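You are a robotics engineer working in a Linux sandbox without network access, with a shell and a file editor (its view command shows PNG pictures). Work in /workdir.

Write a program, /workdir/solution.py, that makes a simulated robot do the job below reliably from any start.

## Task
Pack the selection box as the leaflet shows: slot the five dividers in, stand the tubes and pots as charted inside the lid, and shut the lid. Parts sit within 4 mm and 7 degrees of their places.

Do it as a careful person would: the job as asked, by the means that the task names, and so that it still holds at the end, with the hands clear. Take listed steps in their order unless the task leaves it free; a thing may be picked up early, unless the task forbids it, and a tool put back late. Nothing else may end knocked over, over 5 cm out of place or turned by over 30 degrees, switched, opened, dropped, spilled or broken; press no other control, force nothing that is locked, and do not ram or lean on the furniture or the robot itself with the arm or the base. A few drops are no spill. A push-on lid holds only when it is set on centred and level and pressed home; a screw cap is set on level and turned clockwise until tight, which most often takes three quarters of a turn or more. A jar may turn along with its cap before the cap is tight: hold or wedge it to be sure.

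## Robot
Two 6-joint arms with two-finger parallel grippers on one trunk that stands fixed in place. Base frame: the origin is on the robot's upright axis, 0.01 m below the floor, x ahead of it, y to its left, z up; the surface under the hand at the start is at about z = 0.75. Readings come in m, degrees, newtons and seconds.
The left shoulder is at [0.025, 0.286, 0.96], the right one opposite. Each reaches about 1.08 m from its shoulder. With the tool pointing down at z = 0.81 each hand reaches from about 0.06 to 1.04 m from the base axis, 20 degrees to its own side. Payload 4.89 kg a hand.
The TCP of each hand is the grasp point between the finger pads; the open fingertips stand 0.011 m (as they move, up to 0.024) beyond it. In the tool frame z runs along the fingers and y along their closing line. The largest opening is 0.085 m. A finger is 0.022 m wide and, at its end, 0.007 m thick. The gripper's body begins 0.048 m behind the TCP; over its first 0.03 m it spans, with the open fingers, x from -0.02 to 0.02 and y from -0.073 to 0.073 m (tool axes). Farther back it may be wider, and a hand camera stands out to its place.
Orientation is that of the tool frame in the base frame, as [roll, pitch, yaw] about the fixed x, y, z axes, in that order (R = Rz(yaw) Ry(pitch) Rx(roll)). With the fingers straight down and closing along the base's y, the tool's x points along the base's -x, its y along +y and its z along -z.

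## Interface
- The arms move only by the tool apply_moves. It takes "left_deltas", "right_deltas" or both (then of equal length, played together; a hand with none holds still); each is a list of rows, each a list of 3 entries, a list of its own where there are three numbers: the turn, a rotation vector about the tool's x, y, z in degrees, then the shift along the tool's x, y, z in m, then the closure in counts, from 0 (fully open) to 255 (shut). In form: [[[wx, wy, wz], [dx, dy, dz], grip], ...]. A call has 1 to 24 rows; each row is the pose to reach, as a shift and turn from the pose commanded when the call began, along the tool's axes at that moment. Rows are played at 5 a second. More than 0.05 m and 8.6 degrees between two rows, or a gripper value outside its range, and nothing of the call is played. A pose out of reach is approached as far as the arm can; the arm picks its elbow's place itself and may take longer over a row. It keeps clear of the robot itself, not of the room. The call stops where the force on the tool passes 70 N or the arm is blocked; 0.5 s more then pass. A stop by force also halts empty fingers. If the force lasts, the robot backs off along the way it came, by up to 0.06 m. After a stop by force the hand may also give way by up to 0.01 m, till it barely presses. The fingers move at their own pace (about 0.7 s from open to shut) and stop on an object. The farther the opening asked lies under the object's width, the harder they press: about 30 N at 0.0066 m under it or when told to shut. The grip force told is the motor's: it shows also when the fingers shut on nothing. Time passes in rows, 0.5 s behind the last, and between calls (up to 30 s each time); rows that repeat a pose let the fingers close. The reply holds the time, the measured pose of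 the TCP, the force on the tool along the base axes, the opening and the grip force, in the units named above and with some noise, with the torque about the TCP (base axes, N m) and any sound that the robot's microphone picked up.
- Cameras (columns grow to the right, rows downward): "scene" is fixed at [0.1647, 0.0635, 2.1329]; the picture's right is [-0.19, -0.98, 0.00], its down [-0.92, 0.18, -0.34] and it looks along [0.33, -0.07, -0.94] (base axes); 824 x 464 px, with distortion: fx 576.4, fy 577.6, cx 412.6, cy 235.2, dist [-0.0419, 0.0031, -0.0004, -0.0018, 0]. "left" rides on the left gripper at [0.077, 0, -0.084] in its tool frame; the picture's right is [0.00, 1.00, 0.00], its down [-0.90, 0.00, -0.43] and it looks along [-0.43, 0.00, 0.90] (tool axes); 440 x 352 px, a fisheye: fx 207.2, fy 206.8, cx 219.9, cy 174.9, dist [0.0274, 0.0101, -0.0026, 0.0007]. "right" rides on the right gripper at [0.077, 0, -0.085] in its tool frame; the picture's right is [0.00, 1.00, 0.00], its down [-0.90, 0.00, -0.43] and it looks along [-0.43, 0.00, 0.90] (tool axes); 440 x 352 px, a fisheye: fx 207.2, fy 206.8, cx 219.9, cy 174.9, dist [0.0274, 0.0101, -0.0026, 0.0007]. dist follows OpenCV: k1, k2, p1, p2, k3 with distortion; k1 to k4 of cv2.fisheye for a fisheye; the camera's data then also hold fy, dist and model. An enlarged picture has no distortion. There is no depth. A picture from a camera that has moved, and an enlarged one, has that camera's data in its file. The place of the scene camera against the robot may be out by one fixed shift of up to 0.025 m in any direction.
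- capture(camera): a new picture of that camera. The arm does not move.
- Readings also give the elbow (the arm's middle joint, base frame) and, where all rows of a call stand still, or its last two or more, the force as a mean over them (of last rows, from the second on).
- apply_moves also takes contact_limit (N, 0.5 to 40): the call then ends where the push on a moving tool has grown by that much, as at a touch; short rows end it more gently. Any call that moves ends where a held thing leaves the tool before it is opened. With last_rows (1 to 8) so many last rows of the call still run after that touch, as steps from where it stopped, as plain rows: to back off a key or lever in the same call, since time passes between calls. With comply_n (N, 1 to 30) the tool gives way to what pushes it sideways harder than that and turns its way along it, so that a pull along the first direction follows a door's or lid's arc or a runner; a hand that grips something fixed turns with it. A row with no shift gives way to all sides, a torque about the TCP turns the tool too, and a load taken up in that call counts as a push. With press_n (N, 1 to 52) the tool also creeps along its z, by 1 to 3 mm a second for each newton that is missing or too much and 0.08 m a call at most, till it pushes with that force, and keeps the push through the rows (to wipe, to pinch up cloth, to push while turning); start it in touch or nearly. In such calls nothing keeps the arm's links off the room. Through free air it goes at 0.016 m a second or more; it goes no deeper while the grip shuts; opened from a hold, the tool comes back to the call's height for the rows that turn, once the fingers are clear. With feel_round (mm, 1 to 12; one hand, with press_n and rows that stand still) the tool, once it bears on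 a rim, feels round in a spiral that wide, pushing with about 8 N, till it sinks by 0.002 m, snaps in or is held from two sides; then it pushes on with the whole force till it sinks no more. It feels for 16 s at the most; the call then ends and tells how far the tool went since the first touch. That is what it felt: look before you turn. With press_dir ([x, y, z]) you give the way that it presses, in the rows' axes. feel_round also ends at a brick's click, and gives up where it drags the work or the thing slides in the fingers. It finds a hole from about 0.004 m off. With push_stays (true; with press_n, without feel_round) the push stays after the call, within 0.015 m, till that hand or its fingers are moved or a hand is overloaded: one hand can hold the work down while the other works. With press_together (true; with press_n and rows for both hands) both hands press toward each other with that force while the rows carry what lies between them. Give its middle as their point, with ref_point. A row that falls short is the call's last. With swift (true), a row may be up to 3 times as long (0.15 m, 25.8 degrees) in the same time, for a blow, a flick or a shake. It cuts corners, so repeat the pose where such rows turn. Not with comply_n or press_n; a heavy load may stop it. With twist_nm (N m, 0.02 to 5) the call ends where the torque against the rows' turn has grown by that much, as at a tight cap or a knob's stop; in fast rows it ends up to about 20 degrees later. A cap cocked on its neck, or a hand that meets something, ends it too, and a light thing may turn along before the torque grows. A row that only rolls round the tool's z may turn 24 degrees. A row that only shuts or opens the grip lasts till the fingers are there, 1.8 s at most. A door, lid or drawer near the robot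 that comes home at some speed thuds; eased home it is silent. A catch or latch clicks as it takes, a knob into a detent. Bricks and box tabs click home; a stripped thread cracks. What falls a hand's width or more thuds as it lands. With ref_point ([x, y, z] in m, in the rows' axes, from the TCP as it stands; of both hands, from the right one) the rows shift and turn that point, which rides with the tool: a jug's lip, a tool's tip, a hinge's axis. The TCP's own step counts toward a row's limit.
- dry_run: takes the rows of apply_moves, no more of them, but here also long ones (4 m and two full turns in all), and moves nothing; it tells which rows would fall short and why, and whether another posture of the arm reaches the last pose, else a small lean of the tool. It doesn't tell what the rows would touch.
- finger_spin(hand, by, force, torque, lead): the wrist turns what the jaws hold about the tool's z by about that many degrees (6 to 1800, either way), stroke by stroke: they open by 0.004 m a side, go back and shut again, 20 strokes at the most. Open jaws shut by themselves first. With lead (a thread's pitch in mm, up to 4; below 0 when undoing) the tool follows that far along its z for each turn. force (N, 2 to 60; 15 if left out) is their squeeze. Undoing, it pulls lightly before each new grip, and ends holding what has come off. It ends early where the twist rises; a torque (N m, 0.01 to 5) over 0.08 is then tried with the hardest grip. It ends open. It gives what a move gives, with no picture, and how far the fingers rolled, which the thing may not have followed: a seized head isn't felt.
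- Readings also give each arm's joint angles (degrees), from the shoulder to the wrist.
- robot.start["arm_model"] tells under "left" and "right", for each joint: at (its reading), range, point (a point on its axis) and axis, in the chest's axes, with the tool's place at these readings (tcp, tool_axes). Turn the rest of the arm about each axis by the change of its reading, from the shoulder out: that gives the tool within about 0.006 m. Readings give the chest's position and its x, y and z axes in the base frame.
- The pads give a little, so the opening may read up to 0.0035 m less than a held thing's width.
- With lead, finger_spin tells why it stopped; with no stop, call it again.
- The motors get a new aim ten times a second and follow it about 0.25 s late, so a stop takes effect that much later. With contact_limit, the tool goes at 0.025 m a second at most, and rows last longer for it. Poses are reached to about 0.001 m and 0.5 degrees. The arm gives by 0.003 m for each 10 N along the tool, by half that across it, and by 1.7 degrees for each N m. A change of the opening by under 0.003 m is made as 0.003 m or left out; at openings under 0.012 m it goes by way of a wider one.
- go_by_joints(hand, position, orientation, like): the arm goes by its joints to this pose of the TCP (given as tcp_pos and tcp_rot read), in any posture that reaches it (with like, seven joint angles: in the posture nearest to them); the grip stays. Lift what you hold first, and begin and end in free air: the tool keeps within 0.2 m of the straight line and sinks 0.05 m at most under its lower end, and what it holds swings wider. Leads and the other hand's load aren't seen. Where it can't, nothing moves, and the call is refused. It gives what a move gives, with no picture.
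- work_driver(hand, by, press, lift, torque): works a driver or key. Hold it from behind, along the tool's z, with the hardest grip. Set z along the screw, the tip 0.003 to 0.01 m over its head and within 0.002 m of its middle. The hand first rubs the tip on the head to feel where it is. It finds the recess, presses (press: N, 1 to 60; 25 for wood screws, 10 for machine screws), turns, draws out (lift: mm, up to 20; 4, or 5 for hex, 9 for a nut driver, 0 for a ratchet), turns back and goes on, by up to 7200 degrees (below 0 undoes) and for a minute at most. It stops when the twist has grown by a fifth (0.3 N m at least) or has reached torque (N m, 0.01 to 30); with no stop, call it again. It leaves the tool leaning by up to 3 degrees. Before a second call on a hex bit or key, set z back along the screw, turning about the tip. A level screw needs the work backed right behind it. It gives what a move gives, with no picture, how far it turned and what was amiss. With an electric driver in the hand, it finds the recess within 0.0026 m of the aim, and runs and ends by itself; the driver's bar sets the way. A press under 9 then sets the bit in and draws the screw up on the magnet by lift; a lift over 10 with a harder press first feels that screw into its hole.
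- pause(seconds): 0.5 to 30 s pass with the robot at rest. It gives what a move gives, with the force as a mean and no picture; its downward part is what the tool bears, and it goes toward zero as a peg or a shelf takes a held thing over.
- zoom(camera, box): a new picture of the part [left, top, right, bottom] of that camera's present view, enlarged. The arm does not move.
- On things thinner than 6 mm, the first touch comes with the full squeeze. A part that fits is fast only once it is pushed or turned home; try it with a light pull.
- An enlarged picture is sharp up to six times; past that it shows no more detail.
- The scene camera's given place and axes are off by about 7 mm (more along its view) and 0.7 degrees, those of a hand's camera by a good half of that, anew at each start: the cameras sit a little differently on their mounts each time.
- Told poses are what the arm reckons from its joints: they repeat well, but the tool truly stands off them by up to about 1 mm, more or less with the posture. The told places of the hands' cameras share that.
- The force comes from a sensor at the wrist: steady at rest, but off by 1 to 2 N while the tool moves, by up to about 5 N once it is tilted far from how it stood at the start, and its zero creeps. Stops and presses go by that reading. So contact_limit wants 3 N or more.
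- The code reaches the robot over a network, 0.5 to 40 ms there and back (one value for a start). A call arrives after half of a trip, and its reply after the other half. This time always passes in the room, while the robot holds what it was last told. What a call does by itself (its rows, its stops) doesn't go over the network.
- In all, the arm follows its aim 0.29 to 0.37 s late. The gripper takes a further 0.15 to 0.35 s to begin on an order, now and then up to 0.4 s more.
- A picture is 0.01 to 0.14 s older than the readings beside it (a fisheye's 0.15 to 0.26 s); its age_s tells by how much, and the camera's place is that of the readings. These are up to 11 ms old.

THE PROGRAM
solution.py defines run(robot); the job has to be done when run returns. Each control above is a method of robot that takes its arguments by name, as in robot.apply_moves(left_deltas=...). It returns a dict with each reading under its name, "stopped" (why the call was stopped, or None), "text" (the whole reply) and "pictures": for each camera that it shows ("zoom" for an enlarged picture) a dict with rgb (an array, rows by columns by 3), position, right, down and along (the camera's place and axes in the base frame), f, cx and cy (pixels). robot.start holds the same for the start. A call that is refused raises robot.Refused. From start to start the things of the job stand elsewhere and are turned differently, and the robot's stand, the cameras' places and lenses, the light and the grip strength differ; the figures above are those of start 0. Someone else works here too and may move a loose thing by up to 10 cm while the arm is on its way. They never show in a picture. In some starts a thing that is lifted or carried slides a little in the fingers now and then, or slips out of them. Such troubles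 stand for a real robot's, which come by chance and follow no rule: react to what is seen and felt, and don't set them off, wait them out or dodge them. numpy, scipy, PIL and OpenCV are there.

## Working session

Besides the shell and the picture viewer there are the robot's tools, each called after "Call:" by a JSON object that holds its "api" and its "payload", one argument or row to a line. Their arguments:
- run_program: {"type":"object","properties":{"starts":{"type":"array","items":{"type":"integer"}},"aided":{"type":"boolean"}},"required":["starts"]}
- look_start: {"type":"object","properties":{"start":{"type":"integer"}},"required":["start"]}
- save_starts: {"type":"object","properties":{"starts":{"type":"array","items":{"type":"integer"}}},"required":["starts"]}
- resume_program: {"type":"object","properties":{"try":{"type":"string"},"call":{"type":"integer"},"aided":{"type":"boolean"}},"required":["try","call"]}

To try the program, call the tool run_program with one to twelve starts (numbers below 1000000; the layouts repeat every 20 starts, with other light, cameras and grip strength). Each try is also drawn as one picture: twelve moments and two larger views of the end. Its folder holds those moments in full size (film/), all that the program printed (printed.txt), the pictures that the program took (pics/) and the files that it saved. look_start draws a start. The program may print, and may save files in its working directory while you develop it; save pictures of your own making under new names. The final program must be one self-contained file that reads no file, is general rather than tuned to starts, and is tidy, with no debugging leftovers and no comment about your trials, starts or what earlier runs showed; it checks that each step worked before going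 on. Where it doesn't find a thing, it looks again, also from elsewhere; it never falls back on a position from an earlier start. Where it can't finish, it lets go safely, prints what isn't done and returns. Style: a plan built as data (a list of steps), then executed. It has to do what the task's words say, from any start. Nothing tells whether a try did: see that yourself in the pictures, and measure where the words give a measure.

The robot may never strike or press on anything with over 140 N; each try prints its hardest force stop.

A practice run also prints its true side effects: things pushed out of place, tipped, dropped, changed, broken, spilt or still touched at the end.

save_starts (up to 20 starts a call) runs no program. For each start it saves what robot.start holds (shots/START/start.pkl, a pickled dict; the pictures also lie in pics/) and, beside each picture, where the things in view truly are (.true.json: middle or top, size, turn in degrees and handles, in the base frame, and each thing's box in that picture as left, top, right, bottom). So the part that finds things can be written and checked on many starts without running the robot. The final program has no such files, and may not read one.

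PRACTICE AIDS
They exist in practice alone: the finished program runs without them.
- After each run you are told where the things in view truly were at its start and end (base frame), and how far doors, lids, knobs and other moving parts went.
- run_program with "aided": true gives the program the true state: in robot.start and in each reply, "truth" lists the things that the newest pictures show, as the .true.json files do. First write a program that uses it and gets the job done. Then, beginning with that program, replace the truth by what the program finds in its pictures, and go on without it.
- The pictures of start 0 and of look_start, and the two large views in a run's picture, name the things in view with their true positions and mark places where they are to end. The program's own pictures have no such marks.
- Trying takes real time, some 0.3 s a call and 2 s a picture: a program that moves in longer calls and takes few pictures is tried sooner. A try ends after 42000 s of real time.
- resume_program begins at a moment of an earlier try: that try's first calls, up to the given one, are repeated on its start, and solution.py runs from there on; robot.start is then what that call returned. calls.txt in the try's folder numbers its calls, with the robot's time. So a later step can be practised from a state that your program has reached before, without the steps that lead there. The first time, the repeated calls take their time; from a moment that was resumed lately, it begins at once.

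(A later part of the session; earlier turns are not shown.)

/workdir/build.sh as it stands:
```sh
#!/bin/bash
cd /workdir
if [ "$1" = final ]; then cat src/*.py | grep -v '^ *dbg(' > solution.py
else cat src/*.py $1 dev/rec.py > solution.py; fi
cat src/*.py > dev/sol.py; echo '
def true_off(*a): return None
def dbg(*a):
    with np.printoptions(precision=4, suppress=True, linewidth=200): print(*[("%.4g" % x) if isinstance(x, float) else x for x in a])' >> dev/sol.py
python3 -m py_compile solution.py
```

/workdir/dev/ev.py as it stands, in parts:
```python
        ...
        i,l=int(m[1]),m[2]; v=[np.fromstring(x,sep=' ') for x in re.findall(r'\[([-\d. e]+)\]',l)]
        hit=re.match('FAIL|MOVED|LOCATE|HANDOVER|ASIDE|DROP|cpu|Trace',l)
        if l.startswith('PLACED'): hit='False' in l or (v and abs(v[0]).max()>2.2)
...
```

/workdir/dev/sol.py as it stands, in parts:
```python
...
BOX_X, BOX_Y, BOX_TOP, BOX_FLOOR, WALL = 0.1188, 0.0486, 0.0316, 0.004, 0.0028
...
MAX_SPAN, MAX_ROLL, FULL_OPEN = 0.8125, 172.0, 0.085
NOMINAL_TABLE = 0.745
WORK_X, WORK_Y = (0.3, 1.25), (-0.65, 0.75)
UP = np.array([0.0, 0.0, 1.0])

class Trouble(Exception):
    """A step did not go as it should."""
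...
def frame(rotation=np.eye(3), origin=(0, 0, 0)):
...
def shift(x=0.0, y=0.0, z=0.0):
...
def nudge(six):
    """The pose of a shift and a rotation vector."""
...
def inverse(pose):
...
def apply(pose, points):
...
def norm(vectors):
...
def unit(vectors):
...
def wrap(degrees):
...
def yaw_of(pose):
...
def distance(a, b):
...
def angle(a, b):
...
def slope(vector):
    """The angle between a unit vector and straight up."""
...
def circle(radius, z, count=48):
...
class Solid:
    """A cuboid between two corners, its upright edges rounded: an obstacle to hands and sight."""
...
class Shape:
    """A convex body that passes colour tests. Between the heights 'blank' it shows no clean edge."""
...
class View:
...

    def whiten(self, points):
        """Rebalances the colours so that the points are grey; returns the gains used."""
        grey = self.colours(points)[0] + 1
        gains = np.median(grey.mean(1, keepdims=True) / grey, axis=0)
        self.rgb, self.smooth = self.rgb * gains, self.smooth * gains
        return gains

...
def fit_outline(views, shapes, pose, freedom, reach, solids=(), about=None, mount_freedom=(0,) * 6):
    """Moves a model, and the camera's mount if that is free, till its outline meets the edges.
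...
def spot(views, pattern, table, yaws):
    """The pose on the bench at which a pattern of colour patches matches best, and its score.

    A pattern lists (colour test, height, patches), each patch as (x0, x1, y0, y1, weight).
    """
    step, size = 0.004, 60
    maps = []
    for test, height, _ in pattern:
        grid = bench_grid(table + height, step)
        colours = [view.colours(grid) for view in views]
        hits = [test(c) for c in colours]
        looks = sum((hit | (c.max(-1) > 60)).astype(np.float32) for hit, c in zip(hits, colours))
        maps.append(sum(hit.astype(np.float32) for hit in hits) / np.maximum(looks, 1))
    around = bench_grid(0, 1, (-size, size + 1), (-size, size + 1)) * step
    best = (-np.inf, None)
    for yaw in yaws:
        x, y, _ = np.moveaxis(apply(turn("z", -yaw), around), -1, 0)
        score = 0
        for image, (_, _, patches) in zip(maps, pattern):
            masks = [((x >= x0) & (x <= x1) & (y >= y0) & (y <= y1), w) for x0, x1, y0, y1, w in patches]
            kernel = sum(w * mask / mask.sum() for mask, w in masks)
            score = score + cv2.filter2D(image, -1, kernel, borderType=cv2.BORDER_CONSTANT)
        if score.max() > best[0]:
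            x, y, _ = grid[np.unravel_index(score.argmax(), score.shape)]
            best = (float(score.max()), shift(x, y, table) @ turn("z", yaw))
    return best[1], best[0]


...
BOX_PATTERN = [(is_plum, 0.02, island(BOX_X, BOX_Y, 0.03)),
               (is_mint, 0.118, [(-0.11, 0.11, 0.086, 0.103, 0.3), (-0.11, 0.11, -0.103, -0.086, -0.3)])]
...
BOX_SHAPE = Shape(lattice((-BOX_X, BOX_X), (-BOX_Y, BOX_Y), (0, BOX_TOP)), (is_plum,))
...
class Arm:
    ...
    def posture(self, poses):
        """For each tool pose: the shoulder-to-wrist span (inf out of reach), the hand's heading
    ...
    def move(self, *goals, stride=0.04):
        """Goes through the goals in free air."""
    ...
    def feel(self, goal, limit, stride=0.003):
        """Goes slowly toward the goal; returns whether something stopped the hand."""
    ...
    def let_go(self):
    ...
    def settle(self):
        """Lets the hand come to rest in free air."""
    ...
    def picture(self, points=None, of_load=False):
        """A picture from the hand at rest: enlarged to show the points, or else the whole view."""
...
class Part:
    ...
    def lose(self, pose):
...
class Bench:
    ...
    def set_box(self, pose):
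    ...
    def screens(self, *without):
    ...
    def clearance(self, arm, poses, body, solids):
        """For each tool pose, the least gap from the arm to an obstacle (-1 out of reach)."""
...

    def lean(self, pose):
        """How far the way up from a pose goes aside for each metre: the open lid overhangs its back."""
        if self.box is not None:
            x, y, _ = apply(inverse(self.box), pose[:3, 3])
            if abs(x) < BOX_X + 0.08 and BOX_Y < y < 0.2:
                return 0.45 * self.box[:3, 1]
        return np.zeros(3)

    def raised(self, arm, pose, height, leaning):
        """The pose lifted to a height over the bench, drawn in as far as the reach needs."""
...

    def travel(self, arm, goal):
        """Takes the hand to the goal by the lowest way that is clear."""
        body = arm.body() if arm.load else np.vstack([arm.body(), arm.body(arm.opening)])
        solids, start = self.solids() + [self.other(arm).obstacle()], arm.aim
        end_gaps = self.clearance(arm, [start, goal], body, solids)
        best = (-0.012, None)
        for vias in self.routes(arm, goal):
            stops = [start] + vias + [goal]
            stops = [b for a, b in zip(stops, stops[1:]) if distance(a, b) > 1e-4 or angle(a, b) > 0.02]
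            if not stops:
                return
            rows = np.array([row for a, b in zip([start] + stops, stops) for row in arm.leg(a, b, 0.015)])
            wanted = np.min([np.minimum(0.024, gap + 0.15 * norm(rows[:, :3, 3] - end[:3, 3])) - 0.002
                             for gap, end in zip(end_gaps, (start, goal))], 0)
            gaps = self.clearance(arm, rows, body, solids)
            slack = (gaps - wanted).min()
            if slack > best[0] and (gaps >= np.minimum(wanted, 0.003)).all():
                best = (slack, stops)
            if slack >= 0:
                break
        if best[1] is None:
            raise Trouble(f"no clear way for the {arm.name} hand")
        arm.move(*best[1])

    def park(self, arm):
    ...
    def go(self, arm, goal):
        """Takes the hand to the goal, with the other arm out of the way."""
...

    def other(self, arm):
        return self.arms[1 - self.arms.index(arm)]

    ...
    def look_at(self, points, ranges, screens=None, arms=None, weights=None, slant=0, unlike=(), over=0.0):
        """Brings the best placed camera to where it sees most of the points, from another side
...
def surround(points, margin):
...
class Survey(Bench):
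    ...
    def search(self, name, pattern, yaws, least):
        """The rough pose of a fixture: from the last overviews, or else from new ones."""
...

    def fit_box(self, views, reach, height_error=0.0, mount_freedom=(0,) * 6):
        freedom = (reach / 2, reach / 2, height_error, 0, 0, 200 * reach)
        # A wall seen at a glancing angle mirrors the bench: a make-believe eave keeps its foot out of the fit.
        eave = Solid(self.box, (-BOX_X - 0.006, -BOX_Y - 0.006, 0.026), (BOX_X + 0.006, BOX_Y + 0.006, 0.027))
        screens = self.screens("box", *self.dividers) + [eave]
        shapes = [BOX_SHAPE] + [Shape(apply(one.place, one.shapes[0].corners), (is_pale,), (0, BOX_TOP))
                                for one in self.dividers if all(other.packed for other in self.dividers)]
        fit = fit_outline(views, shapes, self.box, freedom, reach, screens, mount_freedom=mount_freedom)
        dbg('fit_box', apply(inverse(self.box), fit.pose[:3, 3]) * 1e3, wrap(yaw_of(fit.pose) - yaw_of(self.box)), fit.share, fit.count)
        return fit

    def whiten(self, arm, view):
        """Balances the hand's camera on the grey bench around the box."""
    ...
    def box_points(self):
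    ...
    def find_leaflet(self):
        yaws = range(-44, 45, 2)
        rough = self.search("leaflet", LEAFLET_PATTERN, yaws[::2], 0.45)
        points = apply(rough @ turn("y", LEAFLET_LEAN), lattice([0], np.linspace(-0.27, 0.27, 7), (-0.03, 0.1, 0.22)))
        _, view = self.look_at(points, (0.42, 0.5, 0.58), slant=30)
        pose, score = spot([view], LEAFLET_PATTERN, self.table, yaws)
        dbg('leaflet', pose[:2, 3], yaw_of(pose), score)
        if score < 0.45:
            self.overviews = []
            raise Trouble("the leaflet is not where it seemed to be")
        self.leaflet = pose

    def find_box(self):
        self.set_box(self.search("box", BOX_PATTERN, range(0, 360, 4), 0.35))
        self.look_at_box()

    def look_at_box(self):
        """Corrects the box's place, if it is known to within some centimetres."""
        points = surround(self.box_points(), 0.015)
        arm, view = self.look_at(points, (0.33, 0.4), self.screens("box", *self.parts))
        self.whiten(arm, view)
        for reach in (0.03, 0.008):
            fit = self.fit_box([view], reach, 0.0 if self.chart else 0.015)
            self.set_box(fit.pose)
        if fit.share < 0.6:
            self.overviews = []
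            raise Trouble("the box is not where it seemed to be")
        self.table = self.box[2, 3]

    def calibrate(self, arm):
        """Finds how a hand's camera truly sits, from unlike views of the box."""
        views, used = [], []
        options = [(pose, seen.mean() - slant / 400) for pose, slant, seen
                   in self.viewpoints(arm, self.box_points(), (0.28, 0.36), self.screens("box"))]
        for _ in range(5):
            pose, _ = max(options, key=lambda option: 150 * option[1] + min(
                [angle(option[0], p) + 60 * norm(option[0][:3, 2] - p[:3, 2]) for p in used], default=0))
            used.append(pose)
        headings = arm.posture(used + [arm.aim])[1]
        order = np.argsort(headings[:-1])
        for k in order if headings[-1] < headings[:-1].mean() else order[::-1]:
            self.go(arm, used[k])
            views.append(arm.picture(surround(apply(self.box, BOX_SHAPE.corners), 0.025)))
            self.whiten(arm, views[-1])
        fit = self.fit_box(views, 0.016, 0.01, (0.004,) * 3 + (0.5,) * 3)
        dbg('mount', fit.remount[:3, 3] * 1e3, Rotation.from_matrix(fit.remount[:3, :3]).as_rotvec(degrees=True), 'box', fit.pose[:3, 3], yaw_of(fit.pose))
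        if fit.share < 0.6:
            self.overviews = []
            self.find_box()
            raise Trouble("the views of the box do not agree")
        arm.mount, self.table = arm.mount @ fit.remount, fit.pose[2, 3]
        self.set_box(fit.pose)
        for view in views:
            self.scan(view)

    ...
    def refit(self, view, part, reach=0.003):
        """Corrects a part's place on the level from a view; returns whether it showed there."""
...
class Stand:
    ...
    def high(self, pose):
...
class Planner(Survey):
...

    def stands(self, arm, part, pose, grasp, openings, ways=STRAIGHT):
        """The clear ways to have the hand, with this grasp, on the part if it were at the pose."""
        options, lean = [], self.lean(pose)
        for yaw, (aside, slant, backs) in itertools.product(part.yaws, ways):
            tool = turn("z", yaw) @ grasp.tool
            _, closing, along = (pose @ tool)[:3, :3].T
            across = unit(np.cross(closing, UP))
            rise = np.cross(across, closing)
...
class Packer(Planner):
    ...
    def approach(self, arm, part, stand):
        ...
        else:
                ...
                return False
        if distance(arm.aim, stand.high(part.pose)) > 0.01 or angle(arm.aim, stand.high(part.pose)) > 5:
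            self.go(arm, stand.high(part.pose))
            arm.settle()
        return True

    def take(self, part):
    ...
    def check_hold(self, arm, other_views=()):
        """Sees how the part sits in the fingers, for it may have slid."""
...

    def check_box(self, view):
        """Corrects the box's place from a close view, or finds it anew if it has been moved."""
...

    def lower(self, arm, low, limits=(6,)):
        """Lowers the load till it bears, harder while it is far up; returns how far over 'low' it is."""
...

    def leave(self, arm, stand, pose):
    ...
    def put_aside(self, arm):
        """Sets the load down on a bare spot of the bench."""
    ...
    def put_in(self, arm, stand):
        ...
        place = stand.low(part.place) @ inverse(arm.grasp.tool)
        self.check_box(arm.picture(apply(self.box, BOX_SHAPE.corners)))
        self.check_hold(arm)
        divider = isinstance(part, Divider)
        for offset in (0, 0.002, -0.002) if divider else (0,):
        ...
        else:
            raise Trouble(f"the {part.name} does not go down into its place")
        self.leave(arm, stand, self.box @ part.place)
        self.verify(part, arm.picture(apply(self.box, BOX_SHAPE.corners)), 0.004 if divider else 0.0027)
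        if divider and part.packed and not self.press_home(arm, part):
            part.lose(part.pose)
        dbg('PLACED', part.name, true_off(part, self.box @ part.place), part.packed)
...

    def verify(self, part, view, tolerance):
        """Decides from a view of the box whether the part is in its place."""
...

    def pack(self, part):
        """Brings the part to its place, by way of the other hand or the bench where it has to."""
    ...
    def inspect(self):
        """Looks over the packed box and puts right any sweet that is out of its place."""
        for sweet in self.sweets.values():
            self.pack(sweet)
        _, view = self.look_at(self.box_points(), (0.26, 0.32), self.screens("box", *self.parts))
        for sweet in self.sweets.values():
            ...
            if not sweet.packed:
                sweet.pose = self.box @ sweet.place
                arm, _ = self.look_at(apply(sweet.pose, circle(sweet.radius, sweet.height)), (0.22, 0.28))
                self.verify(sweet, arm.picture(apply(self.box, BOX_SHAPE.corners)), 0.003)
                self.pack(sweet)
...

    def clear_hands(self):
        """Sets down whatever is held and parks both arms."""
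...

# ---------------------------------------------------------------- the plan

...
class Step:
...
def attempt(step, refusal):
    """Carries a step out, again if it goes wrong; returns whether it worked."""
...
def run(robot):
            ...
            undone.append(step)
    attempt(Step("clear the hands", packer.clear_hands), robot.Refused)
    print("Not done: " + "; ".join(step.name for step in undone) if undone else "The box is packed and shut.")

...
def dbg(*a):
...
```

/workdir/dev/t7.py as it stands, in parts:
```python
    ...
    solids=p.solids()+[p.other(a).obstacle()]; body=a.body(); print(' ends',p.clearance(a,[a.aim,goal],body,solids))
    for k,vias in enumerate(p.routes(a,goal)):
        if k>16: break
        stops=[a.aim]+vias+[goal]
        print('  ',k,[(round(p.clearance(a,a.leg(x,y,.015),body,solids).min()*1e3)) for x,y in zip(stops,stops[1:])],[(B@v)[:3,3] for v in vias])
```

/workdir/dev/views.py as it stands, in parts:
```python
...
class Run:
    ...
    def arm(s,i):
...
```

```bash
cd /workdir && cat > /tmp/e.py <<'E'
import sys; sys.path.insert(0,'dev'); from ed import *
sub(B,"    def lean(self, pose):",'''    def raised(self, arm, pose, height):
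        """The pose lifted to a height over the bench, drawn in as far as the reach needs."""
        inward = unit((arm.shoulder - pose[:3, 3]) * (1, 1, 0))
        up = max(0.0, self.table + height - pose[2, 3]) * UP
        options = [shift(*up + inward * pull) @ pose for pull in np.arange(0, 0.25, 0.015)]
        return options[int(np.argmax(arm.posture(options)[0] < MAX_SPAN - 0.006))]

    def climb(self, arm, pose, body, solids):
        """Short steps up from a tight spot, shifting and tilting the hand as room and reach need."""
        steps = np.array(list(itertools.product(*[(0, -0.01, 0.01)] * 2, (0.02, 0.005), *[(0, -5, 5)] * 2, [0])))
        gains = steps[:, 2] - 0.2 * norm(steps[:, :2]) - 0.0004 * norm(steps[:, 3:])
        changes, way = np.array([nudge(step) for step in steps]), []
        while pose[2, 3] < self.table + TRAVEL_HEIGHTS[-1]:
            options = shift(*pose[:3, 3]) @ changes @ frame(pose[:3, :3])
            room = np.minimum(self.clearance(arm, options, body, solids), 0.028)
            strain = np.clip(arm.posture(options)[0] - (MAX_SPAN - 0.012), 0, 1)
            pose = options[np.argmax(gains + 4 * room - 2 * strain)]
            way.append(pose)
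        return way

    def routes(self, arm, goal, body, solids):
        """Lists of poses by which to get to the goal, the simplest first."""
        yield []
        for height in TRAVEL_HEIGHTS:
            yield [self.raised(arm, pose, height) for pose in (arm.aim, goal)]
        climbs = [[pose] + self.climb(arm, pose, body, solids) for pose in (arm.aim, goal)]
        for detour, height in itertools.product((False, True), TRAVEL_HEIGHTS):
            up, down = (way[:1] + [pose for pose in way if pose[2, 3] < self.table + height] for way in climbs)
            middle = (0.55, 0.2 * arm.side, self.table + height)
            yield up + [frame(way[-1][:3, :3], middle) for way in (up, down) if detour] + down[::-1]

''',upto="    def travel(")
sub(B,"best = (-0.012, None)\n        for vias in self.routes(arm, goal):","best = (-np.inf, None)\n        for vias in self.routes(arm, goal, body, solids):")
sub(G,"NOMINAL_TABLE = 0.745\n","NOMINAL_TABLE = 0.745\nTRAVEL_HEIGHTS = (0.11, 0.13, 0.16, 0.19, 0.22, 0.26, 0.31, 0.36)\n")
sub(K,'''    def stands(self, arm,''','''    def lean(self, pose):
        """How far the way up from a pose goes aside for each metre: the open lid overhangs its back."""
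        x, y, _ = apply(inverse(self.box), pose[:3, 3])
        return 0.45 * self.box[:3, 1] * (abs(x) < BOX_X + 0.08 and BOX_Y < y < 0.2)

    def stands(self, arm,''')
E
python3 /tmp/e.py && ./build.sh && python3 - <<'E'
s=open('/workdir/dev/t7.py').read()
s=s.replace("p.routes(a,goal))","p.routes(a,goal,body,solids))").replace("if k>16: break","if k not in(12,13): continue").replace(",[(B@v)[:3,3] for v in vias])",",[round(slope(-v[:3,2])) for v in vias])")
open('/workdir/dev/t7.py','w').write(s)
E
time python3 dev/t7.py
```

```text
118 from [0.055 0.135 0.105] [ 0.032 -0.274 -0.961] (array([0.801]), array([14.295])) to [-0.045  0.021  0.109] [-0.139  0.24  -0.961] (array([0.55]), array([-142.86])) world [0.866 0.198 0.846]
 ends [0.017 0.02 ]
   12 [17, 17, 18, 24, 29, 33, 9, 47, 39, 31, 20, 20, 20] [16, 16, 11, 7, 7, 7, 13, 13, 13, 13, 16, 16]
   13 [17, 17, 18, 24, 29, 33, 39, 29, 50, 47, 39, 31, 20, 20, 20] [16, 16, 11, 7, 7, 7, 7, 13, 13, 13, 13, 13, 16, 16]
111 from [-0.019  0.145  0.104] [ 0.  0. -1.] (array([0.807]), array([-0.])) to [-0.094 -0.023  0.108] [ 0.     0.002 -1.   ] (array([0.625]), array([0.433])) world [0.92  0.131 0.842]
 ends [0.028 0.018]
   12 [28, 28, 30, 34, 38, 41, 10, 50, 49, 31, 18, 18, 18] [0, 0, 5, 10, 10, 10, 0, 0, 0, 0, 0, 0]
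   13 [28, 28, 30, 34, 38, 41, 46, 29, 50, 50, 49, 31, 18, 18, 18] [0, 0, 5, 10, 10, 10, 10, 0, 0, 0, 0, 0, 0, 0]
119 from [-0.107  0.129  0.106] [ 0.121 -0.388 -0.914] (array([0.803]), array([12.709])) to [-0.043  0.018  0.11 ] [-0.204  0.354 -0.913] (array([0.624]), array([-154.409])) world [0.769 0.005 0.849]
 ends [0.009 0.02 ]
   12 [9, 9, 10, 20, 25, 29, 0, 47, 39, 31, 20, 20, 20] [24, 24, 19, 15, 15, 15, 20, 20, 20, 20, 24, 24]
   13 [9, 9, 10, 20, 25, 29, 32, 41, 30, 50, 47, 39, 31, 20, 20, 20] [24, 24, 19, 15, 15, 15, 15, 10, 20, 20, 20, 20, 20, 24, 24]
real	0m2.475s
user	0m2.547s
sys	0m0.116s
```

```bash
cd /workdir && cat > /tmp/e.py <<'E'
import sys; sys.path.insert(0,'dev'); from ed import *
sub(S,"    def fit_box(",'''    def fit_box(self, views, reach, height_error=0.0, mount_freedom=(0,) * 6, contents=()):
        """Fits the box's outline, but for the foot of a wall seen so flat that it mirrors the bench."""
        freedom = (reach / 2, reach / 2, height_error, 0, 0, 200 * reach)
        eave = Solid(self.box, (-BOX_X - 0.005, -BOX_Y - 0.005, 0.026), (BOX_X + 0.005, BOX_Y + 0.005, 0.027))
        fit = fit_outline(views, [BOX_SHAPE, *contents], self.box, freedom, reach,
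                          self.screens("box", *self.dividers) + [eave], mount_freedom=mount_freedom)
        dbg('fit_box', apply(inverse(self.box), fit.pose[:3, 3]) * 1e3, wrap(yaw_of(fit.pose) - yaw_of(self.box)), fit.share, fit.count)
        return fit

''',upto="    def whiten(")
sub(S,"    def find_box(",'''    def find_box(self):
        """Finds the box near its last place, or else wherever it is."""
        if self.box is None or not self.look_for_box(self.box):
            if not self.look_for_box(self.search("box", BOX_PATTERN, range(0, 360, 4), 0.35)):
                raise Trouble("the box is not where it seemed to be")

    def look_for_box(self, guess):
        """Measures the box's place if it is within some centimetres of the guess; returns whether it is."""
        last, fits = self.box, []
        self.set_box(guess)
        arm, view = self.look_at(surround(self.box_points(), 0.015), (0.33, 0.4), self.screens("box", *self.parts))
        self.whiten(arm, view)
        for along in (0, -0.04, 0.04):
            self.set_box(guess @ shift(along))
            self.set_box(self.fit_box([view], 0.03, 0.015 * (last is None)).pose)
            fits.append(self.fit_box([view], 0.008, 0.015 * (last is None)))
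        fit = max(fits, key=lambda one: one.share * one.count)
        if fit.share < 0.7:
            self.set_box(last)
            self.overviews = []
            return False
        self.set_box(fit.pose)
        self.table = self.box[2, 3]
        return True

    def track_box(self, view):
        """Brings the box's place up to date from a close view, with a wider look if it has moved."""
        grid = [Shape(apply(one.place, one.shapes[0].corners), (is_pale,), (0, BOX_TOP))
                for one in self.dividers if all(other.packed for other in self.dividers)]
        for looked in (False, True):
            fit = self.fit_box([view], 0.005, contents=grid)
            if fit.share > (0.42 if grid else 0.7) and distance(fit.pose, self.box) < 0.004:
                self.set_box(fit.pose)
                return
            if not looked:
                dbg('BOX MOVED?')
                self.find_box()

''',upto="    def calibrate(")
sub(S,'''            self.overviews = []
            self.find_box()
            raise Trouble("the views''','''            self.find_box()
            raise Trouble("the views''')
sub(K,"    def check_box(","",upto="    def lower(")
sub(K,"            self.look_at_box()\n","            self.find_box()\n")
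sub(K,'''        if distance(arm.aim, stand.high(part.pose)) > 0.01 or angle(arm.aim, stand.high(part.pose)) > 5:
            self.go(arm, stand.high(part.pose))
            arm.settle()
        return True
''','''        self.come_near(arm, stand.high(part.pose))
        return True
''')
sub(B,'''    def other(self, arm):''','''    def come_near(self, arm, goal):
        """Takes the hand to the goal unless it is close to it already."""
        if distance(arm.aim, goal) > 0.01 or angle(arm.aim, goal) > 5:
            self.go(arm, goal)
            arm.settle()

    def other(self, arm):''')
sub(K,'''        self.check_box(arm.picture(apply(self.box, BOX_SHAPE.corners)))
        self.check_hold(arm)
''','''        self.track_box(arm.picture(apply(self.box, BOX_SHAPE.corners)))
        self.come_near(arm, stand.high(self.box @ part.place))
        self.check_hold(arm)
''')
sub(K,'''        else:
            raise Trouble(f"the {part.name} does not go down into its place")
        self.leave(arm, stand, self.box @ part.place)
        self.verify(part, arm.picture(apply(self.box, BOX_SHAPE.corners)), 0.004 if divider else 0.0027)
''','''        else:
            self.find_box()
            raise Trouble(f"the {part.name} does not go down into its place")
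        self.leave(arm, stand, self.box @ part.place)
        self.verify([part], arm.picture(apply(self.box, BOX_SHAPE.corners)), 0.004 if divider else 0.0027)
''')
sub(K,"    def verify(",'''    def verify(self, parts, view, tolerance):
        """Decides from a view of the box which of the parts are in their places."""
        for part in parts:
            part.pose, part.packed = self.box @ part.place, True
        self.track_box(view)
        for part in parts:
            if self.refit(view, part, 0.005):
                part.packed = distance(part.pose, self.box @ part.place) < tolerance
            else:
                part.lose(part.pose)

''',upto="    def pack(")
sub(K,'''        for sweet in self.sweets.values():
            self.verify(sweet, view, 0.0027)
''','''        self.verify(self.sweets.values(), view, 0.0027)
''')
sub(K,'''                sweet.pose = self.box @ sweet.place
                arm, _ = self.look_at(apply(sweet.pose, circle(sweet.radius, sweet.height)), (0.22, 0.28))
                self.verify(sweet, arm''','''                cap = apply(self.box @ sweet.place, circle(sweet.radius, sweet.height))
                arm, _ = self.look_at(cap, (0.22, 0.28))
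                self.verify([sweet], arm''')
sub(K,"    def clear_hands(",'''    def unload(self):
        for arm in self.arms:
            if arm.load:
                self.put_aside(arm)

    def clear_hands(self):
        """Parks both arms; a load that found no better spot is first set down where it is."""
        for arm in self.arms:
            if arm.load:
                start = arm.aim
                arm.feel(shift(z=self.table - start[2, 3]) @ start, 4, 0.005)
                arm.let_go()
                arm.move(start, stride=0.015)
        for arm in self.arms:
            self.park(arm)


''',upto="# ---------------------------------------------------------------- the plan")
sub(K,'''    attempt(Step("clear the hands", packer.clear_hands), robot.Refused)
''','''    for step in (Step("set down what is held", packer.unload), Step("clear the hands", packer.clear_hands)):
        attempt(step, robot.Refused)
''')
E
python3 /tmp/e.py && ./build.sh && sed -i "s/FAIL|MOVED|/FAIL|MOVED|BOX|/" dev/ev.py && cat runs/012_start115/printed.txt | tail -5; tail -3 runs/012_start115/calls.txt | cut -c1-300
```

```text
fill cell 3 of the front row: the yellow pot slipped out of the fingers
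fill cell 5 of the front row: the box had moved
The box is packed and shut.
388 683.1 s zoom
389 686.1 s apply_moves
390 689.0 s apply_moves
```

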